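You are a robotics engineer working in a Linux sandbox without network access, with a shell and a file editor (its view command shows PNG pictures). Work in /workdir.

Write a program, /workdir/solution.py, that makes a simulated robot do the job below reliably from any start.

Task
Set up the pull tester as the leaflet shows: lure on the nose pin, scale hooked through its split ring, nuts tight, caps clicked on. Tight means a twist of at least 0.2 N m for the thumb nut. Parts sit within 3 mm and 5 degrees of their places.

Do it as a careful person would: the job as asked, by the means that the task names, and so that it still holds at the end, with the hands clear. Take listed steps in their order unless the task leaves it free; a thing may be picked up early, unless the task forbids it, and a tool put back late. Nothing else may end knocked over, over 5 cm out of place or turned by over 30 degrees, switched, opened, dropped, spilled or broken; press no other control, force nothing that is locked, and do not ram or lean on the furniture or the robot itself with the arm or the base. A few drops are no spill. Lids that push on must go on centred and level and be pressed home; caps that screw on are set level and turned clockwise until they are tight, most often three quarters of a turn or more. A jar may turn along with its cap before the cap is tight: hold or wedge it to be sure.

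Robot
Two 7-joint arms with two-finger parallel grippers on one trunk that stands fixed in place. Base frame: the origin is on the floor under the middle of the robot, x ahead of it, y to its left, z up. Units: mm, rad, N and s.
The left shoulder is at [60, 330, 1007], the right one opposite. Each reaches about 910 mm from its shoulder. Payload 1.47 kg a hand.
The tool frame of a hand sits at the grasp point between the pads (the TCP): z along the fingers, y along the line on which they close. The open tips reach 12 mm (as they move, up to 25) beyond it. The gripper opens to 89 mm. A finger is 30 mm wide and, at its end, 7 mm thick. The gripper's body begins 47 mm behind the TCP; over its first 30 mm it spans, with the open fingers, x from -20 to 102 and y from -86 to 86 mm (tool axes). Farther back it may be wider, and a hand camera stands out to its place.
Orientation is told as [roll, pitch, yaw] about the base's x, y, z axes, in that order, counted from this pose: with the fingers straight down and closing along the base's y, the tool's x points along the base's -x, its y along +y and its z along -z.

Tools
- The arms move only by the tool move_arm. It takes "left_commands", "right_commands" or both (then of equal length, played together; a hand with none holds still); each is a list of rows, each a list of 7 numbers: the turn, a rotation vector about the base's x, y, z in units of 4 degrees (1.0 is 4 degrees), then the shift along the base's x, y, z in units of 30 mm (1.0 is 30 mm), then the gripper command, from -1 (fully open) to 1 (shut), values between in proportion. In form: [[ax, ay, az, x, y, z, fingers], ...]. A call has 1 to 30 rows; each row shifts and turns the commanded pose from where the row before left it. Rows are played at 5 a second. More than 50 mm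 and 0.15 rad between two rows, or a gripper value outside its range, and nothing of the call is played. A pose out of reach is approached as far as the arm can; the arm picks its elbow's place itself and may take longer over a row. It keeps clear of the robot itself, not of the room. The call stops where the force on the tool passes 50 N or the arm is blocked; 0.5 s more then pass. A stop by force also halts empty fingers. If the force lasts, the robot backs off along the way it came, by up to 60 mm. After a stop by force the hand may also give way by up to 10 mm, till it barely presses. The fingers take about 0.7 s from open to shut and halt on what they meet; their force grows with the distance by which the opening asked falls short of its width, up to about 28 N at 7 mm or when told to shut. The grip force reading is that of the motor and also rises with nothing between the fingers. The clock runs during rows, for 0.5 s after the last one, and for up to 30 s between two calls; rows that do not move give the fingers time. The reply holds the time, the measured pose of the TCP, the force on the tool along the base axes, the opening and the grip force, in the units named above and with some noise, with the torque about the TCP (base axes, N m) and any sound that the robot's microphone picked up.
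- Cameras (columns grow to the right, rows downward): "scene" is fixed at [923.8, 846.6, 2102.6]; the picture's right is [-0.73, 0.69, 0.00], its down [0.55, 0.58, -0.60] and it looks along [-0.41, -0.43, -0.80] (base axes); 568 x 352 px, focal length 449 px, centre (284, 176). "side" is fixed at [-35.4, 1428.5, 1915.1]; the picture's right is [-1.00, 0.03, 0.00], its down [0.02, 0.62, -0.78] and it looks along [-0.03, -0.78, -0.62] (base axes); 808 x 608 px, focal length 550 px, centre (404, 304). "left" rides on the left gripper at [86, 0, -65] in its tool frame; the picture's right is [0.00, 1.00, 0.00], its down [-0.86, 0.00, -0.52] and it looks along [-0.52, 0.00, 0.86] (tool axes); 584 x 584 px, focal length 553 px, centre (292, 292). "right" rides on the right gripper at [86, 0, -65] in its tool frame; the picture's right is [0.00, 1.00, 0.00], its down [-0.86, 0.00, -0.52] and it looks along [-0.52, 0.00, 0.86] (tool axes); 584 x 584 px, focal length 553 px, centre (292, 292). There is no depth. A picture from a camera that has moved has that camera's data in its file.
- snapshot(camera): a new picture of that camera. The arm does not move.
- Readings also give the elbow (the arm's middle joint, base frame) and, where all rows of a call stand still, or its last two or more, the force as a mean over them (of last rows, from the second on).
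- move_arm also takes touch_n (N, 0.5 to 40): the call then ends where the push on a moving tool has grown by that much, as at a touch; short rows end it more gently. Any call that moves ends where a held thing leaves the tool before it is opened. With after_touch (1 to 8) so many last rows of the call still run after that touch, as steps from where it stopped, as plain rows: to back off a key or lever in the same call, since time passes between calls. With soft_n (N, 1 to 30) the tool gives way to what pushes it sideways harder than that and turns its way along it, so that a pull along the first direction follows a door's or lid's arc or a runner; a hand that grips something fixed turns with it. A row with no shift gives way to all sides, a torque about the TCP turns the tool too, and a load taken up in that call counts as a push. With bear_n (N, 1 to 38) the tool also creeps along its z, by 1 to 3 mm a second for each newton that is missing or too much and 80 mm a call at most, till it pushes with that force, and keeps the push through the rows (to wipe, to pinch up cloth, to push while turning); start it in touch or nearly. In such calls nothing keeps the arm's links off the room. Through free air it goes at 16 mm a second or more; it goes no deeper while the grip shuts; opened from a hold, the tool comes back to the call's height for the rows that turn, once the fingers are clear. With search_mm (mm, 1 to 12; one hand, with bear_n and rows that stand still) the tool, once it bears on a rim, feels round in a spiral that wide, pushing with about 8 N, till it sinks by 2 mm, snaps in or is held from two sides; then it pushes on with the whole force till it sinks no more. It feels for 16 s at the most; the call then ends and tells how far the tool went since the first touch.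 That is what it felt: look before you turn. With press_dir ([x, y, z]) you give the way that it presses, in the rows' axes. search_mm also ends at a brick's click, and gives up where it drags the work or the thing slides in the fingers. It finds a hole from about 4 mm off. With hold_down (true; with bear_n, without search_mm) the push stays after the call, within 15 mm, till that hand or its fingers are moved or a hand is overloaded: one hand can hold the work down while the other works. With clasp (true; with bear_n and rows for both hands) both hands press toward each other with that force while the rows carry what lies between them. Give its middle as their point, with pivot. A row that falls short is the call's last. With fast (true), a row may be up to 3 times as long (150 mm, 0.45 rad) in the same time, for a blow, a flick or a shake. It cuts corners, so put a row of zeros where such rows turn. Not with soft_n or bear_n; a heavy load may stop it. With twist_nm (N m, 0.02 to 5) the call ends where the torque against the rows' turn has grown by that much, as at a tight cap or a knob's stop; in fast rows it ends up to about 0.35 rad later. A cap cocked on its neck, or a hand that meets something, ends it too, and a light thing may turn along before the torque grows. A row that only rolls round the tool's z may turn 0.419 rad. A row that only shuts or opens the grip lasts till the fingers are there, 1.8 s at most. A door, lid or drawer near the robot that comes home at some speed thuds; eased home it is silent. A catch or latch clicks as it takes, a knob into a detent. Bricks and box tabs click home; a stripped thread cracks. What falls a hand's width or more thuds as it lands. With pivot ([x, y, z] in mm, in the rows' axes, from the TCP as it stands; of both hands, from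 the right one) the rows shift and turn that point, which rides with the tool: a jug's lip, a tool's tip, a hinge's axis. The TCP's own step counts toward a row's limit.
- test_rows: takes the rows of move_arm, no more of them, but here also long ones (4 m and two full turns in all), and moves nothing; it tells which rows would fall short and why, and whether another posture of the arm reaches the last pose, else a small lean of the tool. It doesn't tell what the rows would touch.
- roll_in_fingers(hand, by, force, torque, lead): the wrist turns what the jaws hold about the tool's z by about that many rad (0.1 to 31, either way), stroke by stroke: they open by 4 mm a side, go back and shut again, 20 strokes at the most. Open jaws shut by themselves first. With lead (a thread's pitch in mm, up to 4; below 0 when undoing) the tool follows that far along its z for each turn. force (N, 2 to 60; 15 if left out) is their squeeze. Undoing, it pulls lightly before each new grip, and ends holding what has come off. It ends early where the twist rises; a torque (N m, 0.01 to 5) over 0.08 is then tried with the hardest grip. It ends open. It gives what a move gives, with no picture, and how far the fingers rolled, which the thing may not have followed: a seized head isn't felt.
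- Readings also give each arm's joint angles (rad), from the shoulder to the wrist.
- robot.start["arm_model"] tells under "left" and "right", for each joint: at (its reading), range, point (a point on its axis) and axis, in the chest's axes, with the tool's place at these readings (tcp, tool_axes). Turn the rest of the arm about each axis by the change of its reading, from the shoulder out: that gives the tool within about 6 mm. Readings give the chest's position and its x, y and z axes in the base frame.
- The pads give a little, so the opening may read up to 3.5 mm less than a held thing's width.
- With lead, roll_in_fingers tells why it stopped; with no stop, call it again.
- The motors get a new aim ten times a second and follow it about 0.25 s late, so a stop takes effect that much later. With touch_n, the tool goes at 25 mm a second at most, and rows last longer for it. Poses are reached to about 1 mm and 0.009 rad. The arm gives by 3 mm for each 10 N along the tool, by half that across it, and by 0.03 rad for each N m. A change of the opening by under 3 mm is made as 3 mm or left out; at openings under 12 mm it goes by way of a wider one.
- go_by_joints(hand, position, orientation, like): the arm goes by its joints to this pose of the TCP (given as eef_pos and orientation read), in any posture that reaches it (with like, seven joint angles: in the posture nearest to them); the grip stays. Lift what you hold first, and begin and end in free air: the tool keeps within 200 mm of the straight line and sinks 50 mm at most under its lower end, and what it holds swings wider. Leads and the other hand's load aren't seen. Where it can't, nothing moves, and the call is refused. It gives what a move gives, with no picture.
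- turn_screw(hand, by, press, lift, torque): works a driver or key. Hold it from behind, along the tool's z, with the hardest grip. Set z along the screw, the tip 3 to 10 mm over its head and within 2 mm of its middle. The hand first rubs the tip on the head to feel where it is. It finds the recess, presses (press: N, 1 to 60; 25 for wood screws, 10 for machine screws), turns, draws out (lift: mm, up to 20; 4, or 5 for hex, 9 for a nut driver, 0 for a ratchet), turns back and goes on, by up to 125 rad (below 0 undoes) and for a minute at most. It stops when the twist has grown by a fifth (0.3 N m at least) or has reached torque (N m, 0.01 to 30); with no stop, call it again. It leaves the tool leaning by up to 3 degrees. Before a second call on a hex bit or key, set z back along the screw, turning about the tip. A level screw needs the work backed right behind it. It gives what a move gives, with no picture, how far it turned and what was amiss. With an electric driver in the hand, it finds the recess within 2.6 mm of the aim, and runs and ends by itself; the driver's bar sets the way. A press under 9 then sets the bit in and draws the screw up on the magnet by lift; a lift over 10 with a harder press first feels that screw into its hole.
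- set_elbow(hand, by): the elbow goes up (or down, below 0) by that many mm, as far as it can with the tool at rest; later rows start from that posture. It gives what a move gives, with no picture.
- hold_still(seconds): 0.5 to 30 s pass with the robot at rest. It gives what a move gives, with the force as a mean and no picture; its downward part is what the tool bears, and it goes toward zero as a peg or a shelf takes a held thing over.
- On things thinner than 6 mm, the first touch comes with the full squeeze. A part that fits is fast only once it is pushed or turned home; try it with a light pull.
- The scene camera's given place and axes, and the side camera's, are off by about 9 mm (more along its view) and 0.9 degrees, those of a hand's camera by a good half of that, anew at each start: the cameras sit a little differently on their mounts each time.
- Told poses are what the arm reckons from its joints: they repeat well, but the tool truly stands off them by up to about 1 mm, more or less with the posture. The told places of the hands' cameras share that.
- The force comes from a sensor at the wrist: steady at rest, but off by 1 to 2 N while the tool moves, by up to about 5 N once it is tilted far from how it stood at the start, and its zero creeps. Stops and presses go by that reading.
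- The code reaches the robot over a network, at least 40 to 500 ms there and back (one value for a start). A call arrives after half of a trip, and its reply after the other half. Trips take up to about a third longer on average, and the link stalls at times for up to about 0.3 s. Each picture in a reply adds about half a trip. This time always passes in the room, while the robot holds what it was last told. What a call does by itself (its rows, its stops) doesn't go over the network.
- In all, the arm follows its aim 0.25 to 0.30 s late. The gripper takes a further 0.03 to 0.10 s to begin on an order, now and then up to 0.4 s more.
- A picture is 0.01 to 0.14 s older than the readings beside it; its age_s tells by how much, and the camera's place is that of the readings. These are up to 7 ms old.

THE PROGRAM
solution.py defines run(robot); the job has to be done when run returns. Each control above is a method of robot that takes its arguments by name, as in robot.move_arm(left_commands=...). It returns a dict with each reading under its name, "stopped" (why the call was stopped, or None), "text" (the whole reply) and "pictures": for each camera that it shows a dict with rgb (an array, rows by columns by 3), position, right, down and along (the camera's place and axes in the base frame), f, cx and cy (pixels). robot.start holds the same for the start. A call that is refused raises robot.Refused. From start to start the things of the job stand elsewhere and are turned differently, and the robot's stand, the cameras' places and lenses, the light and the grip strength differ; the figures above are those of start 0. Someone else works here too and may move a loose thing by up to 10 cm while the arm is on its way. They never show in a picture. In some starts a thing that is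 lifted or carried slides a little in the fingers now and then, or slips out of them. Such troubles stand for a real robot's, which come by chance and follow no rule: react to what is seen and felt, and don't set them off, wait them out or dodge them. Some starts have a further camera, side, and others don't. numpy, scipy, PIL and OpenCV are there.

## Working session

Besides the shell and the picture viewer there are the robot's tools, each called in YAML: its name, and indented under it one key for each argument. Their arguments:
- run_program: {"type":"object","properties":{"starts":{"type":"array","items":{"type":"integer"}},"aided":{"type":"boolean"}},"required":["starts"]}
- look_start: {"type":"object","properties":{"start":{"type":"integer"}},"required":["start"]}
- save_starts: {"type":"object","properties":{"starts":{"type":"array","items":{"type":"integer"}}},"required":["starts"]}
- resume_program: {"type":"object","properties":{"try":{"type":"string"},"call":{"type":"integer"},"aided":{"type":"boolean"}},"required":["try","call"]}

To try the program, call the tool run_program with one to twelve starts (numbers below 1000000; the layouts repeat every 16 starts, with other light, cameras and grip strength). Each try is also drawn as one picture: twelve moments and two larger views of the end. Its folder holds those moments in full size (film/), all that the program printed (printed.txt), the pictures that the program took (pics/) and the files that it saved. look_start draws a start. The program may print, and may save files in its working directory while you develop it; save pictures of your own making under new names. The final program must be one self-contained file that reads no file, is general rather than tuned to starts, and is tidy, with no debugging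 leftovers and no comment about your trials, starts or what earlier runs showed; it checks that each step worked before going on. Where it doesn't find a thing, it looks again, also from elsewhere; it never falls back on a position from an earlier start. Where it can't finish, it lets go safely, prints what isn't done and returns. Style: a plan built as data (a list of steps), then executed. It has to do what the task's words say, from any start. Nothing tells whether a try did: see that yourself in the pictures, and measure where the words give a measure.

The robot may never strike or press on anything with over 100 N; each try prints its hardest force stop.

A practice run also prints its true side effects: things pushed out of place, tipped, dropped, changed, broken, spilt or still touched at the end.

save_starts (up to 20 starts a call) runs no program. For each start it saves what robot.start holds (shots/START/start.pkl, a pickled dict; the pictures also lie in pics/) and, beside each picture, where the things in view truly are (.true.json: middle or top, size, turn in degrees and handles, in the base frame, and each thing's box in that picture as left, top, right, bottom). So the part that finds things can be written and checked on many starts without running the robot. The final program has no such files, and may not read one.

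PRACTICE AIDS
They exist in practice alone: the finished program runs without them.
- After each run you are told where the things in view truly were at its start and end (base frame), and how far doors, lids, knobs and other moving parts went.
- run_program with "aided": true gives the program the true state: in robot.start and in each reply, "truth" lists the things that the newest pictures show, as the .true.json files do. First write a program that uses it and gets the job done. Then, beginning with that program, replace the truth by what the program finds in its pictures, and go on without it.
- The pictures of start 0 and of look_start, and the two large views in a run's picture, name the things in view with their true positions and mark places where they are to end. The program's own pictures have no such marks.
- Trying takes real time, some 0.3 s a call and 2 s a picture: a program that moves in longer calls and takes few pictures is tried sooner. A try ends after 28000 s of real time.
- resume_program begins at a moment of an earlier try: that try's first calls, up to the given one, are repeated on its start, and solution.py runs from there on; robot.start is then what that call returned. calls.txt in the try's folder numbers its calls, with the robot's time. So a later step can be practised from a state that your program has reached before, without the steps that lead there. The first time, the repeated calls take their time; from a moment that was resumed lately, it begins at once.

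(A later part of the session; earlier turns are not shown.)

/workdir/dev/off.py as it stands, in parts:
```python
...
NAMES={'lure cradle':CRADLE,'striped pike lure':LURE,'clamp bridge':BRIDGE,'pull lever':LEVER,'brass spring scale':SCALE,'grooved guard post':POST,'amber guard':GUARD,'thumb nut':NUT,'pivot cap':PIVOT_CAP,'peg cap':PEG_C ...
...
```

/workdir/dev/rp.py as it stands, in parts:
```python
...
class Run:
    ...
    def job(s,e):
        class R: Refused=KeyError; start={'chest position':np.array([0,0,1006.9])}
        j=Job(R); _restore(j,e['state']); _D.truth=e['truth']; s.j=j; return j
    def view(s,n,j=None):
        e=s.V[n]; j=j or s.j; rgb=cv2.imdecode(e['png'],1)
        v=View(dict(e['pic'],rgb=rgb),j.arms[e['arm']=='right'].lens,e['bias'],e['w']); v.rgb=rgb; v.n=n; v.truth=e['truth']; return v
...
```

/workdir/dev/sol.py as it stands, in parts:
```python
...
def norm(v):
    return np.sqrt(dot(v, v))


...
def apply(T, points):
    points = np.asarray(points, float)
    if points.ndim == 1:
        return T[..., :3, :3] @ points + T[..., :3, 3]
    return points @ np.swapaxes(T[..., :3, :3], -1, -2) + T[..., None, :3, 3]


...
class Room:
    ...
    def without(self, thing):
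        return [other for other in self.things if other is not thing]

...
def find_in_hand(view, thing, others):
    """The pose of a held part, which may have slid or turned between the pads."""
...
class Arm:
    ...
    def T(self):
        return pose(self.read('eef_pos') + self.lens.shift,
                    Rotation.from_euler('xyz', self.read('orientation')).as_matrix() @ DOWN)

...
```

```bash
cd /workdir; cat > dev/hand_set.py <<'EOF'
from rp import *
def cases(runs):
    for run in runs:
        r=Run(run)
        for e in [e for e in r.E if e['what']=='hand']:
            j=r.job(e); v=r.view(e['views'][0]); t=j.room.things[e['thing']]
            L=[x for x in v.truth if NAMES.get(x['name']) is t.kind]
            if not L: continue
            h=t.shape.hull; cc=(h.max(0)+h.min(0))/2
            x=min(L,key=lambda x:norm(apply(t.T,cc)-x['centre']))
            def err(T,x=x,cc=cc,k=t.kind):
                d=apply(T,cc)-x['centre']; tilt=np.degrees(np.arccos(np.clip(T[2,2],-1,1)))-x['tilt']
                ax=T[:3,1]; dy=(np.degrees(np.arctan2(-ax[1],-ax[0]))-x['yaw']+90)%180-90
                if k.round or x['tilt']>30: dy=0
                return np.r_[d,tilt,dy]
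            yield run,e['state']['n'],j,v,t,err
EOF
./dev/x <<'EOF'
from hand_set import *
import collections
S=collections.defaultdict(list)
for run,n,j,v,t,err in cases(['013_start%d'%i for i in (0,5,8,11,12,14)]):
    a=err(t.T); b=err(find_in_hand(v,t,j.room.without(t)))
    S[t.kind.name].append((norm(a[:3]),norm(b[:3])))
    if max(norm(a[:3]),norm(b[:3]))>2.2 or max(abs(a[3:]).max(),abs(b[3:]).max())>3: print(run[4:],n,t.kind.name,a.round(1),b.round(1))
for k,x in S.items(): print(k,len(x),np.median(x,0),np.max(x,0))
EOF
```

```text
start0 107 lure [-0.7  0.7  0.9 -1.8 -0.1] [-0.7  1.4  1.6 -1.5  0. ]
start0 293 post [-0.   0.   0.6  0.2 -0.2] [ 2.1  0.6  1.4  8.9 -0.1]
start0 298 post [ 1.5  0.9  0.3 -8.8  0.2] [ 1.   0.9  0.7 -0.4  0.2]
start0 302 post [-1.5  0.1 -1.5  0.3 -0.2] [-1.7 -0.  -2.4  0.5  0.2]
start0 307 post [-1.2  0.4 -1.7 -0.1  0.5] [-1.   0.2 -2.3  0.9  0.6]
start0 309 post [-1.4  0.2 -2.4  0.9  0.6] [-0.9  0.5 -3.3 10.8  0.7]
start0 315 post [ -1.6   0.4  -3.1 -11.8   1. ] [-2.3  0.2 -1.5  0.   0.9]
start0 337 post [-0.3 -0.3 -0.2  0.2  0.2] [ 4.  -0.5 -0.5  3.3 -0.2]
start0 342 post [ 4.2 -0.2  0.  -1.9 -0.5] [ 2.7 -0.3  0.2 -1.3 -0.3]
start0 344 post [ 1.8 -0.4  0.1 -1.3 -0.4] [ 2.6 -0.   0.1 -0.5 -0.3]
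start0 346 post [ 3.2  0.5 -0.1 -4.7 -0.3] [ 2.9  0.2 -0.4 -4.6 -0.3]
start0 351 post [ 3.1  0.  -0.9 -3.8 -0.4] [ 2.7 -0.  -0.6 -3.5 -0.3]
start0 353 post [ 2.7 -0.1 -0.3 -3.5 -0.3] [ 3.7 -0.  -0.8 -3.1 -0.3]
start0 359 post [ 3.3  0.2 -0.5 -5.9 -0. ] [-2.3  0.7 -0.3 -2.5  0. ]
start5 111 lure [-0.8  1.1 -0.6 -3.7 -0.3] [-0.8  1.5 -0.4 -2.6 -0.3]
start5 217 scale [ 0.2 -1.3 -0.7  0.1  0. ] [-3.   0.6  1.5 -0.   0. ]
start5 275 peg cap [-0.7  0.4 -1.4  0.1  0. ] [-0.2  1.4 -2.   0.8  0. ]
start5 279 peg cap [-0.   1.3 -1.9 -0.7  0. ] [-0.3  1.  -1.7 -1.   0. ]
start5 388 peg cap [-0.8 -0.2 -0.3 -3.5  0. ] [-0.4  1.1 -1.4 -0.7  0. ]
start5 394 peg cap [ 0.3  1.4 -2.1 -1.3  0. ] [ 0.3  1.5 -1.8 -0.4  0. ]
start5 450 post [-0.8 -0.1 -1.6 -0.7 -0.1] [-0.3  1.4 -1.3  6.9 -0.2]
start5 452 post [-0.7  1.8 -1.2  7.7 -0.2] [-1.  6.  0. 10. -0.]
start5 454 post [-1.1  5.6  0.5 -9.9  0.3] [-1.   5.6  0.5 -9.4  0.1]
start5 459 post [-0.7  5.4  1.  -4.1 -0.1] [-0.4  5.   1.   4.6 -0.6]
start5 461 post [-0.1  4.6  1.   4.7 -0.7] [-0.1  4.5  1.3  3.9 -1. ]
start5 467 post [ -0.6   4.    2.1 -13.7  -0.1] [ -0.7   5.6  -3.2 -13.4  -0.4]
start5 491 post [-0.8  1.5 -0.9  0.1  0.2] [-0.8  1.8 -1.   0.2  0.1]
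start5 495 post [-0.3  2.  -0.8  0.4  0.1] [-0.3  2.3 -0.9  0.4 -0. ]
start8 176 lure [-1.5  3.   1.5 -0.9 -2.1] [-1.3  1.3  1.1 -0.4 -0.6]
start8 263 pivot cap [-0.5 -0.2 -1.  -1.1  0. ] [-0.5 -0.  -0.2  4.1  0. ]
start8 353 scale [-0.5  1.3 -0.2  0.1  0.1] [-1.1  0.1 -0.1 11.4 -0.5]
start8 357 scale [-1.5  0.2 -0.1 -2.9 -0.8] [-1.5  1.6 -3.1 -2.4 -0.6]
start8 450 post [-0.5  0.3 -0.   0.3  0.1] [-1.4  0.4 -0.2  8.4  0.1]
start8 452 post [-2.   0.3 -0.7  8.3  0.1] [-3.1  0.3 -1.   6.9  0.1]
start8 454 post [-2.8  0.1 -0.4 -6.9 -0.1] [-5.4  0.1 -0.8 -0.  -0.7]
start8 456 post [ -6.1   0.6  -0.4 -11.6  -0.1] [ -7.2   0.5  -0.3 -12.5  -0.4]
start8 461 post [-6.9 -0.2 -0.  -8.7 -0.9] [-14.5  -0.    1.4  -6.4  -1. ]
start8 467 post [ -2.8  12.7   1.8 -14.9  -1.6] [-2.6 10.7  1.6 -4.2 -1.9]
start8 499 post [-0.9  0.1  2.7  4.   0. ] [-1.7  0.1  1.5  0.9  0. ]
start11 74 cradle [ 0.7 -0.3  3.  -1.9  0. ] [ 0.  -0.1 -0.3  0.7 -0.1]
start12 226 scale [ 0.6  0.5  4.  -3.7 -0.7] [-0.   0.3 -2.7 -3.5 -0.9]
start12 230 scale [-0.4 -0.3 -3.2 -3.7 -0.8] [-0.5  1.3 -3.2 -3.2 -0.7]
start12 454 post [-0.4 -1.2  0.6  0.1  0.1] [-0.2  1.8 -0.   6.8  0.1]
start12 456 post [ 0.5  1.6 -0.1 -6.9 -0.6] [ 0.7  4.7 -0.5 -4.4 -0.8]
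start12 461 post [ 0.   5.  -0.4 -2.9 -0.1] [ 0.8 10.5  2.6 -2.8 -0.3]
start12 463 post [ 1.1 10.5  1.9 -2.9 -0.3] [ 1.1 10.4  3.2 -2.1 -0.4]
start12 465 post [ 0.8 10.1  4.1 -4.6 -0.9] [ 0.9 11.7  2.7 -1.6 -1.2]
start12 470 post [ 1.3 11.8  1.3 -0.7 -0.9] [ 1.2 12.9  2.   2.7 -0.8]
start12 531 post [ 0.2 -0.4  0.2  0.1 89.8] [ 0.7 -0.9  0.2  1.3 89.8]
start12 587 guard [-0.3 -0.2  0.4  0.2 -0. ] [0.2 1.6 3.3 1.3 0.5]
start12 592 guard [ 0.3  1.8  3.  -0.   0.7] [0.4 2.7 4.6 0.9 0.8]
start12 594 guard [0.3 2.3 5.3 0.2 0.9] [0.4 2.9 6.2 1.  1. ]
start12 599 guard [ 0.1  3.   6.2 -1.4  0.9] [ 0.2  3.2  6.5 -1.1  0.9]
start12 601 guard [ 1.   3.5  6.7 -2.5  0.7] [ 1.   3.6  6.9 -2.4  0.8]
start12 606 guard [ 1.   3.6  6.9 -2.7  0.6] [ 1.   3.6  7.1 -2.8  0.5]
start12 608 guard [ 1.   3.7  6.9 -2.4  0.6] [ 0.9  3.8  7.  -2.4  0.5]
start12 613 guard [ 0.4  3.4  7.2 -2.9  0.5] [ 0.4  3.3  7.1 -2.8  0.5]
start12 619 guard [ 0.9  3.5  6.6 -2.7  0.9] [ 0.9  3.2  6.2 -2.7  1. ]
start14 74 cradle [-4.   0.5  2.4  0.1  0.2] [-0.9  0.4  2.1  0.3  0.2]
start14 153 lever [ 1.   0.7  3.2 -0.9 -0.6] [ 0.5  0.8  2.8 -0.3 -0.6]
start14 157 lever [ 0.2  0.4  2.5  0.4 -0.7] [ 0.4  0.4  2.8  0.5 -0.5]
start14 187 pivot cap [ 1.  -0.2  0.2 -0.2  0. ] [ 2.1  0.7  2.1 -0.4  0. ]
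start14 212 pivot cap [-1.8  0.3  2.7 -1.   0. ] [ 0.4 -0.1  1.  -0.5  0. ]
start14 257 scale [ 0.1  0.6  3.   0.2 -0. ] [ 0.2  0.5  2.   0.2 -0.1]
start14 289 peg cap [-0.4 -0.9  2.  -0.1  0. ] [-0.3 -1.   1.3  1.5  0. ]
start14 354 peg cap [-0.1 -1.2  2.1 -0.7  0. ] [ 0.  -1.   1.7  0.3  0. ]
start14 358 peg cap [ 0.4 -0.4  2.1 -1.9  0. ] [ 0.8  0.7  2.  -0.5  0. ]
start14 401 post [   0.5   -2.3    1.2 -178.9    0. ] [   1.2   -2.1    2.2 -178.4    0. ]
start14 406 post [   1.    -1.7   -1.3 -176.4    0. ] [   0.4   -1.6    2.2 -169.6    0. ]
start14 408 post [   0.3   -1.1    2.4 -170.     0. ] [   0.5   -1.5    2.1 -174.2    0. ]
start14 410 post [  -0.1   -1.5    2.2 -174.9    0. ] [  -0.1   -1.7    2.3 -174.8    0. ]
start14 415 post [   1.1   -2.8   -1.2 -173.3    0. ] [  -0.4    3.1    1.3 -172.4    0. ]
start14 417 post [  -0.8    2.9    0.7 -173.4    0. ] [  -0.7    2.6    0.9 -173.1    0. ]
start14 422 post [  -0.2    2.4   -2.6 -174.7    0. ] [  -0.2    1.9    1.4 -171.6    0. ]
start14 428 post [ 0.6 -1.5  5.9 -2.1  0. ] [ 0.1 -0.6  2.2 -2.8  0. ]
start14 461 post [ 0.1 -2.2  2.4  0.1  0. ] [ 0.1  0.4  1.9 -0.2  0. ]
start14 486 post [-1.2 -2.   2.3  0.3 86. ] [ 0.3 -2.1  0.4  0.4 86. ]
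start14 491 post [ 0.3 -0.9  0.8 -0.9 86.8] [ 0.8 -1.   0.8  0.2 87. ]
start14 493 post [ 0.6 -1.1  0.5  1.1 87. ] [-0.1 -1.   1.2  0.4 87.4]
start14 497 post [-0.2 -1.4  0.8  0.3 87.8] [ 0.  -1.4  0.6  0.3 88.1]
start14 521 post [-2.2  0.2  2.   0.1  0.5] [-1.2 -0.1  0.   0.6  0.5]
cradle 16 [1.33 1.26] [4.72 2.37]
lure 10 [1.26 1.51] [3.63 2.24]
lever 10 [1.32 1.62] [3.38 2.97]
pivot cap 10 [1.14 1.2 ] [3.23 3.08]
scale 11 [1.52 1.89] [4.09 3.83]
peg cap 15 [1.65 1.66] [2.56 2.46]
post 69 [2.13 2.41] [13.12 14.56]
guard 11 [6.86 7.  ] [8.   7.98]
bridge 2 [0.45 0.47] [0.61 0.65]
thumb nut 4 [0.6  0.55] [0.8  0.86]
```

```bash
cd /workdir; cut -c1-170 runs/013_start8/mylog.txt | grep -v "bed moved" | grep -v found | sed 's/stopped in row.*//' | head -90
```

```text
0 0s 2c cwd /workdir/runs/013_start8 [431.6, 167.5, 1012.0]
54 87s 50c lens [array([ -2.1,   7.1,  -6.2,  -8.3, -10.3,   4. ,   0.3,   0.2,   0.3]), array([-4.9, -0.8, -3.1, 10. , -5.2,  5. , -0.3, -0.2, -0.4])] bed [703.94  43.3 
54 87s 50c ===== cradle
61 126s 53c refit cradle at [703.9 325.9 759.2] tilt 0.0 /0 err [-1.1  0.9  1.2] dyaw -0 moved 0.8
61 126s 54c refit bridge at [647.  463.3 753.3] tilt 0.1 /0 err [-1.   1.3  0.3] dyaw -0 moved 0.5
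61 126s 55c carry left w 56 lean -0>-0 tip [0.  0.  4.5] last
66 138s 56c confirm True [ 0.3 -0.1 -0.7]
70 147s 56c   > 
70 147s 56c SETBACK the cradle slipped out of the fingers
79 158s 59c refit cradle at [702.2 325.3 759.2] tilt 0.0 /0 err [-0.8  0.3  1.2] dyaw -0 moved 59.8
79 158s 62c refit thumb nut at [571.5 337.8 757.2] tilt 4.6 /0 err [-0.5  0.8  0.2] dyaw 0 BAD moved 0.5
85 170s 65c refit cradle at [701.9 325.4 759. ] tilt 0.1 /0 err [-1.1  0.4  1. ] dyaw -0 moved 0.4
85 170s 65c refit lure at [618.2 143.9 759.1] tilt 0.3 /0 err [-1.8  0.9  0.1] dyaw 0 moved 0.2
85 170s 65c carry left w 56 lean -0>-0 tip [0.  0.  4.5] last
93 189s 66c   > 
93 189s 66c SETBACK the cradle slipped out of the fingers
102 202s 69c refit cradle at [694.  319.  759.2] tilt 0.1 /0 err [-1.   1.   1.2] dyaw 0 moved 105.5
108 210s 71c refit cradle at [693.8 319.1 759.4] tilt 0.1 /0 err [-1.2  1.1  1.4] dyaw 0 moved 0.3
108 210s 71c carry left w 56 lean -0>-0 tip [0.  0.  4.5] last
120 232s 73c load slid [ 0.  -0.2  0.1] [-0.   0.1  0. ] off [-0.  -0.2 58. ] [ 0.   0.1 -0.1]
124 240s 74c load slid [-0. -0. -0.] [ 0.  -0.2  0. ] off [0.3 0.6 0.1] [ 0.1 -0.2 -0.3]
133 253s 77c refit cradle at [704.5 150.7 773.5] tilt 0.4 /0 err [-0.5  0.7  1.5] dyaw -0 moved 0.5
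133 253s 77c sits? off [-0.2  0.1  0.1] [-0.4  0.  -0.4]
133 253s 77c ===== lure
140 263s 80c refit lure at [618.6 143.  760.3] tilt 0.6 /0 err [-1.4  0.   1.3] dyaw 0 moved 1.5
140 263s 81c refit post at [574.1  39.1 780.3] tilt 0.0 /0 err [-0.9 -0.9  0.3] dyaw -91 BAD moved 1.5
140 263s 81c carry left w 27.6 lean -10>-10 tip [ 0.  23.1 -0.3] last
145 278s 82c confirm True [-0.4  0.9 -0.3]
149 286s 82c   > 
149 286s 82c SETBACK the lure slipped out of the fingers
158 297s 85c refit lure at [616.9 151.7 759.8] tilt 1.0 /0 err [-1.1  0.7  0.8] dyaw 1 moved 103.7
164 306s 87c refit lure at [616.7 151.3 760.3] tilt 1.5 /0 err [-1.3  0.3  1.3] dyaw 0 moved 0.6
164 306s 88c carry left w 27.6 lean -1>-0 tip [ 0. 23. -2.] last
176 329s 90c load slid [-1.7 -0.2  0.5] [-0.2 -0.5 -1.5] off [-1.  -0.7 16.4] [-0.6 -0.2  1.6]
180 334s 90c load slid [ 0.5  0.1 -0.5] [2.2 0.3 0.1] off [-0.   0.5 -0.6] [0.1 2.3 0.5]
189 347s 93c refit lure at [702.7 148.2 785.9] tilt 0.6 /0 err [-0.3  0.2  0.9] dyaw 1 moved 1.6
189 347s 93c sits? off [-2.1  0.6 -0.5] [-0.2 -0.6  0.8]
189 347s 93c ===== lever
195 358s 96c refit lever at [ 660.1 -226.4  771.7] tilt 0.1 /0 err [0.1 0.6 0.7] dyaw -0 moved 1.4
195 358s 97c refit scale at [ 730.1 -235.6  766.9] tilt 0.2 /0 err [0.1 0.4 0.9] dyaw 0 moved 1.8
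195 358s 98c carry right w 19.7 lean 10>10 tip [5.3 0.  5.3] last
201 372s 100c confirm True [-0.8  1.1  0.4]
209 389s 101c load slid [-0.4 -0.1 -0.2] [-0.  -0.1 -0.2] off [ 1.9 -0.5 30.4] [0.1 0.3 0.6]
213 396s 101c load slid [-0.5  0.1  0.1] [-0.  -0.6  0. ] off [ 0.2 -0.1  0.5] [-0.2  0.5  0. ]
222 409s 104c refit lever at [677.2 -86.6 785.4] tilt 0.6 /0 err [-0.8  0.4  0.4] dyaw 0 moved 0.9
222 409s 105c refit guard at [ 566.7 -104.7  781.5] tilt 1.0 /0 err [-3.3  0.3  0.5] dyaw 3 BAD moved 1.9
222 409s 105c sits? off [-0.4  0.6 -0.5] [-0.4  0.4 -0.5]
222 409s 105c ===== pivot cap
228 418s 107c refit pivot cap at [ 792.2 -298.5  748.1] tilt 0.0 /0 err [-0.8  0.5  0.1] dyaw 0 moved 0.9
228 418s 108c carry right w 19 lean 10>10 tip [0.2 0.  6.1] last
236 437s 109c   > 
236 437s 109c SETBACK the pivot cap slipped out of the fingers
245 448s 113c refit pivot cap at [ 804.3 -344.5  749.1] tilt 87.5 /88 err [-0.7  0.5  0.1] dyaw 0 moved 119.5
245 448s 114c refit post at [ 669.7 -328.8  779.9] tilt 0.1 /0 err [-1.3  0.2 -0.1] dyaw 0 moved 0.7
251 458s 117c refit pivot cap at [ 804.3 -344.7  749.7] tilt 87.4 /88 err [-0.7  0.3  0.7] dyaw 0 moved 0.6
251 458s 125c carry right w 19 lean -14>-10 tip [ 2.   0.  12.4] via [580. -28. 760.] tilt 90
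263 496s 127c load slid [-0.3 -0.  -0.8] [-0.1  5.2 -0.2] off [-153.8   68.2   -3.4] [-0.  95.2 -0. ]
273 512s 130c refit pivot cap at [579.3 -18.8 760.1] tilt 90.0 /90 err [-0.7  0.2  1.1] dyaw 0 moved 0.7
273 512s 131c refit guard at [ 567.4 -114.4  766.9] tilt 9.7 /0 err [ -2.6  -9.4 -14.1] dyaw -1 BAD moved 17.5
273 512s 132c refit thumb nut at [492.   78.5 747.3] tilt 0.0 /0 err [-1.   0.5  0.3] dyaw 0 moved 0.5
273 512s 133c refit peg cap at [513.   35.2 748.5] tilt 0.0 /0 err [-1.   0.2  0.5] dyaw 0 moved 0.2
273 512s 143c carry right w 19 lean 20>-44 tip [-1.7  0.  11.7] via [577. -20. 755.] tilt 26
282 545s 144c   > heard: thud / 
282 545s 144c SETBACK the pivot cap slipped out of the fingers
291 557s 147c LOST pivot cap [620. -45. 872.]
294 562s 152c LOST pivot cap [620. -45. 872.]
328 613s 162c refit pivot cap at [621.5  67.9 757.6] tilt 180.0 /180 err [-1.5 -0.1 -0.4] dyaw 0 moved 0.6
328 613s 169c carry right w 19 lean 50>-17 tip [8.4 0.  1. ] via [587. -20. 764.] tilt 113
332 630s 170c SETBACK the hand met something on its way
334 633s 170c FAILED pivot cap dev: too many setbacks
334 633s 170c ===== scale
341 642s 173c refit scale at [ 729.4 -234.8  765.9] tilt 0.1 /0 err [-0.6  1.2 -0.1] dyaw 0 moved 1.4
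341 642s 174c carry right w 28 lean 20>20 tip [ 0.   3.9 -2.7] last
353 665s 176c load slid [ 0.  -0.7 -1. ] [ -1.2 -11.4   0.1] off [ 0.4  0.9 26. ] [-11.2  -1.1  -0.4]
357 671s 176c load slid [-0.4  0.   3.3] [-0.4  0.2 -0.5] off [-0.4  1.3  0.7] [ 0.3 -0.5  0.4]
366 684s 179c refit scale at [703.8  -2.1 787.6] tilt 0.0 /0 err [-1.2 -0.1 -0.4] dyaw -0 moved 0.5
366 684s 182c LOST pivot cap [622.  68. 758.]
366 684s 184c sits? off [-0.2  1.   0.8] [-0.   0.   0.8]
366 684s 184c ===== peg cap
373 699s 186c refit peg cap at [513.1  35.  748. ] tilt 0.0 /0 err [-0.9 -0.   0. ] dyaw 0 moved 0.5
373 699s 187c LOST post [574.  39. 780.]
373 699s 190c carry right w 19 lean -10>-10 tip [10.   0.   7.8] last
386 730s 191c load slid [-0.3  0.   0.9] [-0.1 -0.2  0. ] off [-0.1 -0.1 18.7] [ 0.2 -0.2 -0. ]
390 735s 192c load slid [ 0.2  0.1 -0.2] [-0.3  0.1  0. ] off [ 0.1 -0.3  1.6] [0. 0. 0.]
399 748s 194c refit peg cap at [703.3 -86.4 806.1] tilt 0.1 /0 err [-1.7  0.6  0.1] dyaw 0 moved 1.2
399 748s 196c sits? off [0.2 0.3 2.4] [-0.1  0.1 -0. ]
399 748s 196c push right lean 0
405 765s 196c   > heard: snap
413 776s 198c refit peg cap at [704.4 -86.4 804.2] tilt 0.4 /0 err [-0.6  0.6  0.2] dyaw 0 moved 2.1
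413 776s 200c refit post at [635.7  56.8 773.7] tilt 87.6 /90 err [ 45.7 -19.2  15.7] dyaw 0 BAD moved 9.6
```

```bash
cd /workdir; cut -c1-150 runs/013_start8/mylog.txt | grep -v "bed moved" | sed 's/stopped in row.*//' | awk '$1>=413' | head -60; echo; grep -h "SIR\|left the\|slip\|leaves" runs/013_start8/mycalls.txt runs/013_start14/mycalls.txt | cut -c1-300 | head; for n in 70 93 149 236 282; do grep -h "^$n \|^$((n-1)) " runs/013_start8/mycalls.txt | cut -c1-260; done
```

```text
413 776s 198c refit peg cap at [704.4 -86.4 804.2] tilt 0.4 /0 err [-0.6  0.6  0.2] dyaw 0 moved 2.1
413 776s 200c refit post at [635.7  56.8 773.7] tilt 87.6 /90 err [ 45.7 -19.2  15.7] dyaw 0 BAD moved 9.6
413 776s 200c sits? off [0.6 0.3 0.7] [ 0.4 -0.1  0. ]
413 776s 200c ===== left post
419 785s 202c refit post at [589.1  76.3 758.5] tilt 90.0 /90 err [-0.9  0.3  0.5] dyaw 0 moved 52.8
425 794s 205c LOST post [589.  76. 758.]
428 800s 207c LOST post [589.  76. 758.]
434 810s 209c refit post at [ 670.3 -328.4  780. ] tilt 0.0 /0 err [-0.7  0.6 -0. ] dyaw 1 moved 0.7
434 810s 211c carry right w 15.8 lean -20>-20 tip [ 4.1  0.  22.8] last
446 839s 212c load slid [-0.6  0.  -0.1] [ 0.  -0.3 -0. ] off [ 0.7  0.  21.5] [-0.  -0.6 -0.2]
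450 844s 212c load slid [ 1.   0.2 -0.2] [ 0.2 -8.1 -0. ] off [-0.3  0.6 -0.7] [-0.3 -8.4  0.1]
452 847s 213c load slid [ 1.1 -0.  -0. ] [ 0.2  1.4 -0. ] off [-2.   0.2 19.8] [-0.5 -6.9  0.1]
454 849s 213c load slid [ 2.6 -0.  -0.1] [ 0.3 -6.9  0.5] off [-2.5  0.3 17. ] [-0.3 -6.9 -0.7]
456 850s 213c load slid [ 1.1 -0.1 -0.2] [0.2 1.9 0.3] off [-2.  -0.4 17.9] [-0.   0.7 -0.5]
459 862s 213c   > the right tool went since the first touch: [-1.2, -2.2, -2.9] / 
461 862s 214c load slid [ 7.2  0.2 -2.6] [ 0.2 -2.8  0. ] off [-8.4 -1.5  2.7] [ 1.7 -4.2 -1.2]
462 865s 214c SETBACK the left post does not go into its place
467 874s 214c load slid [-1.9 -0.2  0.4] [ -0.5 -10.7   0.3] off [   2.7 -432.6    4.7] [ -7.1  -9.3 -80.7]
478 890s 217c refit post at [ 700.9 -363.9  748. ] tilt 90.0 /90 err [-0.1  0.1  0. ] dyaw 0 moved 58.7
486 903s 219c refit post at [ 700.8 -364.   747.9] tilt 90.0 /90 err [-0.2 -0.  -0.1] dyaw 0 moved 0.2
486 903s 228c carry right w 15.8 lean 10>10 tip [ 1.4  0.  34.2] via [616. -15. 758.] tilt 90
499 941s 229c load slid [ 0.5 -0.5  1.3] [0.2 3.1 0.6] off [ -78.7 -102.   -17.2] [-106.8   29.5  113.1]
510 957s 232c LOST post [590.  -0. 760.]
513 963s 234c LOST post [590.  -0. 760.]
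541 1004s 248c found post [589.  76. 759.] tilt 90 0.8/0.60
541 1004s 248c found post [693. -74. 803.] tilt 168 0.4/0.51
548 1025s 251c refit post at [588.6  76.1 758.2] tilt 90.0 /90 err [-1.4  0.1  0.2] dyaw 0 moved 0.7
548 1025s 258c carry right w 15.8 lean 10>10 tip [ 0.   1.4 14.2] via [605. -26. 758.] tilt 90
561 1060s 260c load slid [-0.2 -0.1  0. ] [0.3 0.7 0.1] off [ -78.5 -102.5  -15.9] [-87.2 -23.4  24.1]
571 1076s 263c LOST post [590.   0. 775.]
574 1082s 266c refit post at [590.2   0.  773.9] tilt 89.9 /90 err [-0.8  0.  -0.1] dyaw 0 moved 0.8
580 1092s 269c refit post at [590.1  -0.3 773.5] tilt 89.6 /90 err [-0.9 -0.3 -0.5] dyaw 0 moved 0.5
580 1092s 270c refit guard at [ 571.  -114.   778.2] tilt 1.3 /0 err [ 1.  -9.  -2.8] dyaw -1 BAD moved 11.9
580 1092s 270c LOST pivot cap [600.  83. 759.]
580 1092s 273c found pivot cap [571.  11. 759.] tilt 94 1.0/0.49
580 1092s 274c carry right w 15.8 lean -30>60 tip [ 0.   4.2 59.1] last
593 1123s 275c load slid [-0.8  0.  -0.1] [ 0.1 -0.6 -0.2] off [-0.3  0.1 20.3] [-0.6 -0.3  0.1]
597 1128s 276c load slid [ 1.  -0.  -0.8] [ 0.   0.3 -0.2] off [ 0.1 -0.5 -0.3] [ 0.6 -0.1  0.3]
599 1133s 276c FAILED left post dev: time
599 1133s 276c ===== right post
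599 1133s 276c FAILED right post dev: time
601 1137s 276c END

70 146.7 mo l n10  [704.4, 326.0, 836.6] [0.005, -0.002, 3.138] F[-0.2, 0.6, 0.0] M[-0.08, -0.04, 0.01] w0.0 20.3 stopped in row 8 (left hand): the held thing left the tool; the commanded pose is now the measured one
93 188.7 mo l n9  [702.3, 325.2, 881.1] [-0.005, 0.004, -3.131] F[-0.3, 0.5, 0.0] M[-0.07, -0.04, 0.01] w0.0 22.5 stopped in row 9 (left hand): the held thing left the tool; the commanded pose is now the measured one
149 286.0 mo l n9  [619.8, 169.9, 886.5] [-0.007, -0.171, -1.646] F[-0.7, 0.8, -0.1] M[-0.11, -0.11, 0.04] w0.0 22.9 stopped in row 9 (left hand): the held thing left the tool; the commanded pose is now the measured one
236 436.7 mo r n10  [788.7, -299.2, 882.3] [0.0, 0.175, -2.972] F[-1.4, 0.0, 0.1] M[-0.01, -0.2, 0.0] w0.0 23.0 stopped in row 10 (right hand): the held thing left the tool; the commanded pose is now the measured one
282 544.8 mo r n30  [613.4, -31.6, 892.7] [0.127, 0.426, 2.291] F[-0.8, 0.9, -0.3] M[-0.14, -0.11, 0.02] w0.0 22.5 heard: thud / stopped in row 7 (right hand): the held thing left the tool; the commanded pose is now the measured one
557 1089.2 mo l n10  [535.0, -55.1, 810.6] [-0.005, 0.529, -3.044] F[-0.9, 0.4, 2.8] M[-0.06, 0.09, -0.03] w0.0 22.4 stopped in row 6 (left hand): the held thing left the tool; the commanded pose is now the measured one
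576 1134.3 mo l n30  [540.8, -30.1, 894.3] [-0.714, -0.147, 1.813] F[-0.9, -0.2, 3.4] M[-0.13, 0.23, 0.0] w0.0 19.9 heard: thud / stopped in row 19 (left hand): the held thing left the tool; the commanded pose is now the measured one
69 144.0 mo l n1  [704.6, 326.3, 776.2] [0.005, -0.005, -3.14] F[-1.0, 0.5, 5.2] M[-0.05, 0.2, 0.0] w56.0 27.6 
70 146.7 mo l n10  [704.4, 326.0, 836.6] [0.005, -0.002, 3.138] F[-0.2, 0.6, 0.0] M[-0.08, -0.04, 0.01] w0.0 20.3 stopped in row 8 (left hand): the held thing left the tool; the commanded pose is now the measured one
92 185.9 mo l n1  [701.5, 325.2, 775.9] [0.0, 0.002, -3.129] F[-0.3, 0.8, 0.1] M[-0.07, -0.07, 0.0] w56.0 27.8 
93 188.7 mo l n9  [702.3, 325.2, 881.1] [-0.005, 0.004, -3.131] F[-0.3, 0.5, 0.0] M[-0.07, -0.04, 0.01] w0.0 22.5 stopped in row 9 (left hand): the held thing left the tool; the commanded pose is now the measured one
148 283.3 mo l n1  [619.7, 170.6, 783.2] [-0.007, -0.171, -1.646] F[-0.7, 0.7, 0.3] M[-0.09, -0.1, 0.03] w26.8 28.3 
149 286.0 mo l n9  [619.8, 169.9, 886.5] [-0.007, -0.171, -1.646] F[-0.7, 0.8, -0.1] M[-0.11, -0.11, 0.04] w0.0 22.9 stopped in row 9 (left hand): the held thing left the tool; the commanded pose is now the measured one
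235 433.8 mo r n1  [788.5, -299.3, 770.8] [0.0, 0.173, -2.972] F[-0.9, 0.2, -0.1] M[-0.03, -0.12, 0.0] w18.8 28.3 
236 436.7 mo r n10  [788.7, -299.2, 882.3] [0.0, 0.175, -2.972] F[-1.4, 0.0, 0.1] M[-0.01, -0.2, 0.0] w0.0 23.0 stopped in row 10 (right hand): the held thing left the tool; the commanded pose is now the measured one
281 542.0 mo r n9  [580.6, -5.7, 885.9] [0.012, 0.348, 1.574] F[-0.9, 0.7, 0.3] M[-0.09, -0.13, 0.06] w18.8 28.2 
282 544.8 mo r n30  [613.4, -31.6, 892.7] [0.127, 0.426, 2.291] F[-0.8, 0.9, -0.3] M[-0.14, -0.11, 0.02] w0.0 22.5 heard: thud / stopped in row 7 (right hand): the held thing left the tool; the commanded pose is now the measured one
```

```bash
cd /workdir; cut -c1-150 runs/013_start14/mylog.txt | grep -v "bed moved" | sed 's/stopped in row.*//' | awk '$1>=54' | grep -v "moved [01]\.[0-9]$" | head -130
```

```text
54 80s 53c found cradle [705. 326. 758.] tilt 0 1.9/0.78
54 80s 53c found scale [ 680. -334.  761.] tilt 9 1.4/0.72
54 80s 53c found lever [ 529. -283.  760.] tilt 8 1.4/0.60
54 80s 53c found bridge [552. 181. 767.] tilt 0 1.9/0.76
54 80s 53c found lure [500. 334. 753.] tilt 8 1.1/0.68
54 80s 53c found guard [ 569. -105.  783.] tilt 0 1.4/0.59
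54 80s 53c found post [574.  40. 782.] tilt 0 1.7/0.68
54 80s 53c found post [606. -32. 782.] tilt 0 1.3/0.67
54 80s 53c found thumb nut [570. 415. 751.] tilt 0 1.5/0.77
54 80s 53c found thumb nut [616.  91. 761.] tilt 0 1.3/0.75
54 80s 53c found peg cap [ 794. -162.  751.] tilt 180 1.2/0.75
54 80s 53c found pivot cap [ 475. -125.  752.] tilt 99 1.3/0.55
54 80s 53c lens [array([ -4.1,  -5.2, -16.3,   9.7,   0.2,  -4.2,  -0.5,   0.2,  -1.5]), array([-2.2,  1.3, -2.4, -1. , -2.2, -9.7,  0.5, -0.2,  1.5])
54 80s 53c ===== cradle
61 118s 56c carry left w 56 lean -0>-0 tip [0.  0.  4.5] last
66 127s 57c confirm True [-0.1 -0.7 -0.5]
74 140s 58c load slid [3.1 0.1 0.3] [-0.2  0.1 -0. ] off [ 2.9  0.1 57.8] [ 0.3 -0.   0.4]
77 150s 58c   > the left tool went since the first touch: [2.9, 1.1, -50.0] / 
79 151s 59c load slid [ 0.1 -0.  -0.1] [-0.1  0.1 -0. ] off [ 3.4  0.6 -1.1] [ 0.1 -0.1 -0.3]
81 154s 59c load slid [-0.1  0.   0. ] [ 0.1 -0.   0. ] off [ 3.6  0.2 57.6] [ 0.  -0.1 -0.3]
84 166s 59c   > the left tool went since the first touch: [3.4, -0.5, -50.0] / 
86 167s 60c load slid [ 0.1  0.  -0.2] [-0.   0.4  0. ] off [ 3.7 -0.2 -0.8] [-0.   0.  -0.1]
88 171s 60c load slid [-0.1 -0.   0.1] [-0. -0. -0.] off [ 3.3 -0.7 57.5] [-0.   0.1 -0. ]
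91 183s 60c   > the left tool went since the first touch: [3.2, -0.2, -50.0] / 
93 183s 61c load slid [ 0.1  0.  -0.1] [0. 0. 0.] off [ 2.2 -0.4 -1. ] [-0.  -0.1 -0.1]
102 195s 65c refit thumb nut at [617.6  91.8 759.5] tilt 0.0 /0 err [1.6 0.8 2.5] dyaw 0 BAD moved 2.1
102 195s 65c sits? off [ 0.3 -0.6 -0.2] [0.1 0.1 0. ]
102 195s 65c ===== lure
109 206s 70c refit thumb nut at [571.1 413.2 749.9] tilt 0.0 /0 err [ 1.1 -0.8  2.9] dyaw 0 BAD moved 2.1
109 206s 71c carry left w 27.6 lean -13>-10 tip [ 0.  23.3 -1. ] last
114 219s 72c confirm True [-0.   0.5  0.6]
118 226s 72c SETBACK the fingers did not close on the lure
127 238s 74c refit lure at [512.1 322.4 751.2] tilt 0.5 /0 err [1.1 0.4 2.2] dyaw 0 BAD moved 10.0
127 238s 74c SETBACK no grasp takes the lure to its place
133 245s 77c SETBACK no grasp takes the lure to its place
133 245s 77c FAILED lure dev: too many setbacks
133 245s 77c ===== lever
139 255s 80c refit lever at [ 519.2 -288.8  772.5] tilt 8.6 /8 err [ 1.2 -0.8  2.5] dyaw -0 BAD moved 2.3
139 255s 82c carry right w 19.7 lean 9>-0 tip [-5.   0.   4.5] last
145 268s 83c confirm True [-0.9  0.6 -0.1]
153 284s 84c load slid [-0.6  0.   0.4] [-0.6 -0.4  0. ] off [ 1.6  0.3 29.2] [-0.6  0.4  0. ]
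157 289s 85c load slid [ 0.2  0.1 -0.2] [-0.2 -0.1 -0.1] off [0.5 0.1 0.1] [-0.   0.5 -0. ]
166 300s 89c refit post at [569.7  46.5 782.6] tilt 180.0 /0 err [-5.3  6.5  2.6] dyaw 159 BAD moved 7.8
166 300s 90c sits? off [-0.5  0.5 -0.7] [ 0.2  0.4 -0.3]
166 300s 90c ===== pivot cap
173 312s 102c carry left w 19 lean -10>55 tip [-2.8  0.  16.7] via [558.  -2. 757.] tilt 26
179 337s 104c confirm True [ 0.4  0.9 -1. ]
187 354s 105c load slid [2.4 0.  0.1] [0.1 0.1 0.4] off [-173.9   88.1   -0.5] [  6.3 -24.6   0. ]
198 370s 107c refit pivot cap at [558.6  -3.5 760.8] tilt 0.0 /0 err [1.6 1.5 2.8] dyaw 0 BAD moved 3.9
198 370s 109c refit post at [577.   41.1 782.8] tilt 0.1 /0 err [2.  1.1 2.8] dyaw 0 BAD moved 9.1
198 370s 110c carry right w 19 lean -10>-10 tip [5.1 0.  7. ] last
204 385s 111c confirm True [-1.5 -0.1  0.1]
212 400s 112c load slid [-1.9  0.1  2. ] [-0.1 -0.5  0. ] off [ 2.8  0.2 17. ] [ 0.1 -0.4 -0. ]
216 404s 112c load slid [-0.2  0.2  0.1] [ 0.  -0.8 -0. ] off [ 1.1  0.2 -0.2] [-0.2 -0.7 -0. ]
225 417s 116c refit post at [598.3 -50.6 784. ] tilt 6.6 /90 err [21.3 -0.6 26. ] dyaw 0 BAD moved 21.1
225 417s 117c sits? off [ 0.1 -0.1  0.6] [-0.4  0.3 -0. ]
225 417s 117c push right lean -17
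231 436s 117c   > heard: snap
239 447s 120c sits? off [-0.1 -0.1 -0.1] [ 0.3  0.2 -0. ]
239 447s 120c ===== scale
245 457s 126c carry right w 28 lean 18>10 tip [  0.  -11.    2.6] last
257 486s 128c load slid [-0.3  0.   0.9] [-0.3 -0.   0. ] off [-0.7 -0.5 24.2] [-0.  -0.2 -0.1]
261 491s 128c load slid [ 0.  0. -0.] [-0.3 -0.  -0.1] off [ 1.  -0.4  0.6] [-0.2 -0.4  0.1]
270 503s 132c sits? off [ 0.9 -1.1  0.3] [-0.1  0.   0.2]
270 503s 132c ===== peg cap
276 513s 145c carry right w 19 lean 50>-17 tip [1.9 0.  2. ] via [570.  -3. 767.] tilt 113
289 549s 146c load slid [0.1 0.1 0.6] [-0.2  1.7 -0.2] off [-134.    75.4  -22.4] [ -0.  114.7   0. ]
300 565s 151c refit peg cap at [567.7  -1.8 761.4] tilt 90.0 /88 err [0.7 0.2 2.4] dyaw 0 BAD moved 8.5
300 565s 152c refit post at [577.5 -50.7 759.8] tilt 90.0 /90 err [ 0.5 -0.7  1.8] dyaw 0 moved 31.9
300 565s 160c carry left w 19 lean 10>10 tip [ 2.8  0.  16.7] via [568.   0. 762.] tilt 90
306 589s 161c confirm True [ 0.4  0.6 -0.6]
314 605s 161c load slid [ 0.8 -0.   1.3] [ 0.1  0.7 -0.4] off [-145.2   87.6  -24.6] [ 0.3 90.6  0. ]
324 620s 164c refit peg cap at [559.6  -0.1 761.6] tilt 89.9 /88 err [ 1.6 -0.1  2.6] dyaw 0 BAD moved 2.1
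324 620s 165c carry right w 19 lean 40>-50 tip [-3.2  0.   3.1] last
330 632s 166c confirm True [-1.2 -0.8 -0.2]
332 635s 166c SETBACK the fingers did not get round the peg cap
341 647s 173c refit post at [581.6   9.1 760. ] tilt 90.0 /90 err [-0.4 -0.9  2. ] dyaw 0 BAD moved 39.6
341 647s 174c carry right w 19 lean 38>-50 tip [4.6 0.  4.3] last
354 677s 176c load slid [ 0.1 -0.1  0.4] [-0.2 -1.5  0.3] off [ 0.  -0.3 19.3] [-0.5  1.2 -0. ]
358 682s 176c load slid [-0.7 -0.2  0.9] [-0.2  1.4  0.2] off [0.  0.4 2.3] [-0.3 -1.6 -0. ]
367 695s 179c sits? off [ 0.1 -0.2  1.9] [-0.5  0.3 -0. ]
367 695s 179c push right lean 0
373 710s 179c   > heard: snap
381 720s 182c sits? off [0.3 0.2 0.8] [-0.2  0.2 -0. ]
381 720s 182c ===== left post
387 728s 186c carry left w 15.8 lean 40>-50 tip [ 0.   7.6 43.3] last
393 742s 187c confirm True [ 1.3 -0.8 -0. ]
401 760s 188c load slid [-0.6  0.6 -0.8] [-0.4 -0.   0.6] off [-1.1  2.5 21.4] [ 0.1 -0.6 -0.1]
404 781s 188c   > the left tool went since the first touch: [-0.1, -3.0, -3.5]
406 782s 188c load slid [-2.7 -0.6 -2.3] [ 0.2 -6.8 -0.4] off [ 0.7 -3.3  8.9] [-7.3  0.1  0.2]
408 784s 188c load slid [-0.   0.2  0.5] [ 0.3  9.4 -0.4] off [-1.6 -3.8 18.4] [ 2.6  1.1 -0. ]
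410 785s 189c load slid [-0.1  0.   0.1] [ 0.   0.1 -0. ] off [ 0.  -0.2 18.4] [ 0.2  0.  -0.1]
413 806s 189c   > the left tool went since the first touch: [2.6, -3.9, -3.1]
415 806s 189c load slid [ 1.6 -1.3 -6.2] [ 1.  -0.1 -1.5] off [2.5 1.3 7.4] [-0.6  1.4  1.9]
417 808s 190c load slid [-0.3  0.2  0.2] [ 0.2 -0.2 -0.1] off [ 2.6  0.4 20.1] [-0.8  1.7  1.8]
420 829s 190c   > the left tool went since the first touch: [1.9, -2.2, -3.7]
422 830s 190c load slid [-3.5  0.2 -2.1] [-0.2 -3.1  0.4] off [ 1.4 -2.6  7.4] [-3.2 -0.7 -2.3]
423 832s 190c SETBACK the left post does not go into its place
428 844s 191c load slid [-3.2  0.3  2.2] [-0.2 -0.7  0.3] off [-87.1 -91.2 -20.1] [  13.2 -119.8 -121.3]
438 859s 194c LOST post [582.   9. 760.]
448 874s 208c carry left w 15.8 lean 0>0 tip [ 0. -3. 44.] via [570.   0. 760.] tilt 90
461 909s 209c load slid [2.6 0.  0.6] [0.  0.2 0. ] off [-98.8 -69.2 -17.4] [ -0.1 126.9 127.5]
472 924s 213c refit post at [570.4  27.2 761.2] tilt 90.1 /90 err [0.4 1.2 3.2] dyaw 0 BAD moved 2.3
472 924s 214c carry right w 15.8 lean -30>60 tip [-8.8  0.  27.6] last
478 938s 215c confirm True [-0.3  0.1 -1. ]
486 956s 216c load slid [-0.9  0.   2.2] [-0.   0.1 -0.1] off [ 1.9  1.7 19.2] [-0.1 -0.5 -0.6]
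489 963s 216c   > the right tool went since the first touch: [-0.8, 1.0, -9.4] / 
491 964s 216c load slid [0.2 0.1 0.4] [-0.   1.  -0.5] off [ 0.3 -0.7 -2.4] [-0.6 -2.1 -0.7]
493 966s 217c load slid [ 0.3 -0.  -0.9] [ 0.3 -0.7 -0.2] off [-0.5 -0.  22.5] [-0.6 -1.4 -0.4]
497 971s 217c load slid [-0.   0.1  0.3] [ 0.1  0.2 -0.2] off [ 0.7 -0.7 -1.1] [ 0.1 -0.4  0.2]
507 985s 222c refit post at [667.5 102.5 796.8] tilt 2.7 /0 err [-1.5  0.5  2.8] dyaw 3 BAD moved 3.3
507 985s 222c sits? off [-1.9  1.2  0.1] [ 3.   0.4 94.2]
507 985s 223c carry left w 15.8 lean 3>-0 tip [ 0.  0. 20.] last
513 998s 224c confirm True [ 3.  -0.3 -0.8]
521 1015s 225c load slid [1.  0.3 1.9] [0.1 0.5 0.1] off [ 1.2 -2.  19.7] [ 0.1 -0.7 -0.2]
524 1036s 225c   > the left tool went since the first touch: [1.9, 0.2, 0.0]
526 1037s 225c load slid [ 0.5  0.1 -0.3] [-0.1  0.5 -0. ] off [ 3.4 -0.  -2.1] [-0.8  0.7  0.4]
528 1039s 225c load slid [ 0.  -0.1 -0.8] [ 0.3 -1.   0.1] off [10.1  6.3 17.8] [-0.   0.8  0.7]
530 1041s 226c load slid [ 0.3 -0.  -0.3] [-0.  -0.   0.1] off [ 0.2 -0.5 18.5] [-0.   0.1  0.1]
534 1046s 226c load slid [-0.   0.1 -0.3] [-0.2 -0.8  0. ] off [ 1.7  0.  -0.4] [-0.4  0.7 -0. ]
543 1058s 230c sits? off [-0.  -0.3 -0. ] [ 0.  -0.   0.2]
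543 1058s 230c ===== right post
549 1066s 240c carry left w 15.8 lean 30>-60 tip [-1.   0.  62.1] via [580.   0. 753.] tilt 0
553 1082s 241c confirm True [0.8 0.2 0. ]
557 1089s 241c   > 
557 1089s 241c SETBACK the post slipped out of the fingers
566 1100s 244c refit post at [578.6 -49.5 760.9] tilt 90.0 /90 err [0.6 0.5 2.9] dyaw 0 BAD moved 25.8
566 1100s 254c carry left w 15.8 lean -30>60 tip [-1.   0.  62.1] via [580.   0. 753.] tilt 0
571 1121s 255c confirm True [-0.8 -0.5 -0.4]
575 1129s 255c REFUSED go_by_joints it found no way there; nothing moved
```

```bash
cd /workdir; cat dev/t9.py; grep -h " lens " runs/013_*/mylog.txt | sed 's/array//g' | cut -c1-220; grep -h "bed moved" runs/013_start14/mylog.txt | cut -c1-100 | head -50; ls runs/013_start14; cat start0/pics/000_left.json
```

```text
from rp import *
def survey(r,verbose=True):
    class R: Refused=KeyError; start={'chest position':np.array([0,0,1006.9])}
    j=r.j=Job(R); n0=[e for e in r.E if e['what']=='gather'][0]['state']['n']
    A=[r.view(n) for n in sorted(r.V) if n<=n0]; views,close=A[:-8],A[-8:]
    found=find_board(views); board,bed=Thing(BOARD,found),Thing(BED,found@pose(BED_ON_BOARD))
    calibrate(views,[board,bed],ROUGH[:2],1)
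    for arm in j.arms: arm.lens.grey=board_grey([v for v in views if v.lens is arm.lens],board,bed)
    j.room=Room(board,bed); j.room.add_leaflet(views)
    for k in range(1):
        t=time.time(); calibrate(A,[board,bed],ROUGH+FINE,6)
        if verbose: print('  bed',bed.T[:3,3],np.degrees(rotvec(bed.T[:3,:3])[2]).round(2),np.array([np.divide(*support([v],bed,[bed])) for v in close]),[np.r_[a.lens.mount[:3],a.lens.mount[3:]*1e3,a.lens.shift].round(1) for a in j.arms],'%.1fs'%(time.time()-t))
    j.room.level()
    for v in views: v.colours=None
    j.room.chart_table(views); D.truth=list({(t['name'],tuple(t['centre'])):t for v in A for t in v.truth}.values())
    return j,views,close
if __name__=='__main__':
  for run in sys.argv[1:]:
    print(run); survey(Run(run,62))
54 85s 51c lens [([-1.2, -1.2, -5. , -2.3, -0.5, 11.2,  0.3,  0.3,  0.8]), ([-1.7,  4.6,  2.6, -7.1, -7.1, -3.5, -0.3, -0.3, -0.8])] bed [754.48  -6.76 764.51] missing []
54 80s 50c lens [([ 0.4, -4.2,  3.3,  1.9,  0.1,  4.8,  0.1, -0.2,  0.4]), ([ 0.7,  0.8, -8. , -2.5, -4. ,  4.4, -0.1,  0.2, -0.4])] bed [704.96  42.97 764.39] missing []
54 80s 52c lens [([ 0.2, -1.4,  0.2,  2.3, -0.1,  1.7,  0.2, -0.1,  0.3]), ([ 0.1, -2.9, -3.4, -2. ,  3. ,  2.1, -0.2,  0.1, -0.3])] bed [755.09 142.47 764.44] missing []
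54 80s 53c lens [([ -4.1,  -5.2, -16.3,   9.7,   0.2,  -4.2,  -0.5,   0.2,  -1.5]), ([-2.2,  1.3, -2.4, -1. , -2.2, -9.7,  0.5, -0.2,  1.5])] bed [704.57  43.01 766.56] missing []
54 95s 44c lens [([-6.2,  3. , 10.3, -3.4, -2.3, -3.3, -0.5,  0.4,  0.2]), ([ 2.1, -6.5, -4.8, -0.5,  5.4,  7.3,  0.5, -0.4, -0.2])] bed [704.35  93.55 763.75] missing []
54 87s 50c lens [([ -2.1,   7.1,  -6.2,  -8.3, -10.3,   4. ,   0.3,   0.2,   0.3]), ([-4.9, -0.8, -3.1, 10. , -5.2,  5. , -0.3, -0.2, -0.4])] bed [703.94  43.3  764.37] missing []
61 118s 55c bed moved [-0.17  0.76 -0.    0.16] now [704.4   43.77 766.55]
74 140s 58c bed moved [-0.72 -0.3  -0.05 -0.33] now [703.68  43.46 766.5 ]
79 151s 59c bed moved [ 0.58  0.09 -0.06  0.11] now [704.26  43.55 766.43]
93 183s 61c bed moved [ 1.17 -0.29  0.07  0.07] now [705.59  43.36 766.36]
102 195s 63c bed moved [ 0.68  0.28  0.07 -0.08] now [706.28  43.64 766.43]
153 284s 84c bed moved [-1.04  0.22 -0.1  -0.26] now [705.24  43.86 766.33]
166 300s 87c bed moved [-0.28 -0.05 -0.13  0.38] now [704.85  43.66 766.26]
187 354s 105c bed moved [ 0.7  -0.09  0.16 -0.09] now [705.55  43.57 766.43]
198 370s 107c bed moved [ 0.74  0.12  0.82 -0.36] now [706.29  43.69 767.25]
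212 400s 112c bed moved [-2.15 -0.68 -0.25  0.54] now [704.14  43.03 767.  ]
225 417s 114c bed moved [ 1.1   0.25 -0.37 -0.34] now [705.1   43.35 766.62]
239 447s 119c bed moved [-0.51 -0.42  0.07  0.08] now [704.59  42.93 766.69]
257 486s 128c bed moved [0.44 0.51 0.02 0.04] now [705.03  43.44 766.71]
276 513s 134c bed moved [-0.45  1.35 -0.06  0.03] now [704.61  44.22 766.58]
300 565s 148c bed moved [ 1.91 -1.5   0.1   0.16] now [706.52  42.71 766.68]
324 620s 163c bed moved [-0.34  0.51 -0.04  0.43] now [706.18  43.23 766.64]
341 647s 167c bed moved [-1.49 -0.74 -0.16 -0.35] now [704.69  42.48 766.48]
354 677s 176c bed moved [ 0.66  0.5  -0.13 -0.14] now [705.35  42.98 766.35]
358 682s 176c bed moved [0.41 1.11 0.25 0.09] now [705.77  44.09 766.6 ]
367 695s 178c bed moved [-0.69 -0.77 -0.2  -0.26] now [705.08  43.32 766.4 ]
381 720s 181c bed moved [-0.45 -0.11  0.05  0.22] now [704.63  43.2  766.45]
387 728s 183c bed moved [ 0.45 -0.34 -0.09 -0.18] now [705.08  42.86 766.36]
401 760s 188c bed moved [ 1.09 -2.04  0.2   0.1 ] now [706.16  40.82 766.56]
408 784s 188c bed moved [ 0.37 -0.26  0.12  0.14] now [706.28  40.56 766.53]
415 806s 189c bed moved [-0.52  0.46  0.09 -0.13] now [705.69  40.93 766.71]
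428 844s 191c bed moved [-0.08  1.43 -0.01  0.21] now [705.33  42.18 766.85]
438 859s 192c bed moved [-0.1   0.67 -0.16 -0.09] now [705.22  42.85 766.69]
448 874s 198c bed moved [-0.44 -0.65  0.38 -0.11] now [704.78  42.21 767.07]
472 924s 211c bed moved [ 0.35  1.13  0.53 -0.75] now [705.14  43.34 767.6 ]
486 956s 216c bed moved [-0.24 -1.52 -0.23  0.53] now [704.87  41.82 767.37]
521 1015s 225c bed moved [ 0.    1.51 -0.44 -0.09] now [705.16  43.35 766.24]
543 1058s 228c bed moved [0.65 0.47 0.4  0.16] now [706.25  43.75 766.49]
549 1066s 231c bed moved [ 0.04 -0.83  0.02 -0.05] now [706.29  42.93 766.51]
566 1100s 243c bed moved [ 0.31  0.61  0.32 -0.05] now [706.6   43.53 766.83]
calls.txt
events.pkl
film
film.png
mycalls.txt
mylog.txt
pics
printed.txt
solution.py
{"position": [325.1, 210.9, 1088.5], "right": [-0.0018, 1.0, 0.0003], "down": [0.8565, 0.0014, 0.516], "along": [0.516, 0.0012, -0.8565], "f": 553.2, "cx": 292.0, "cy": 292.0, "age_s": 0.037}
```

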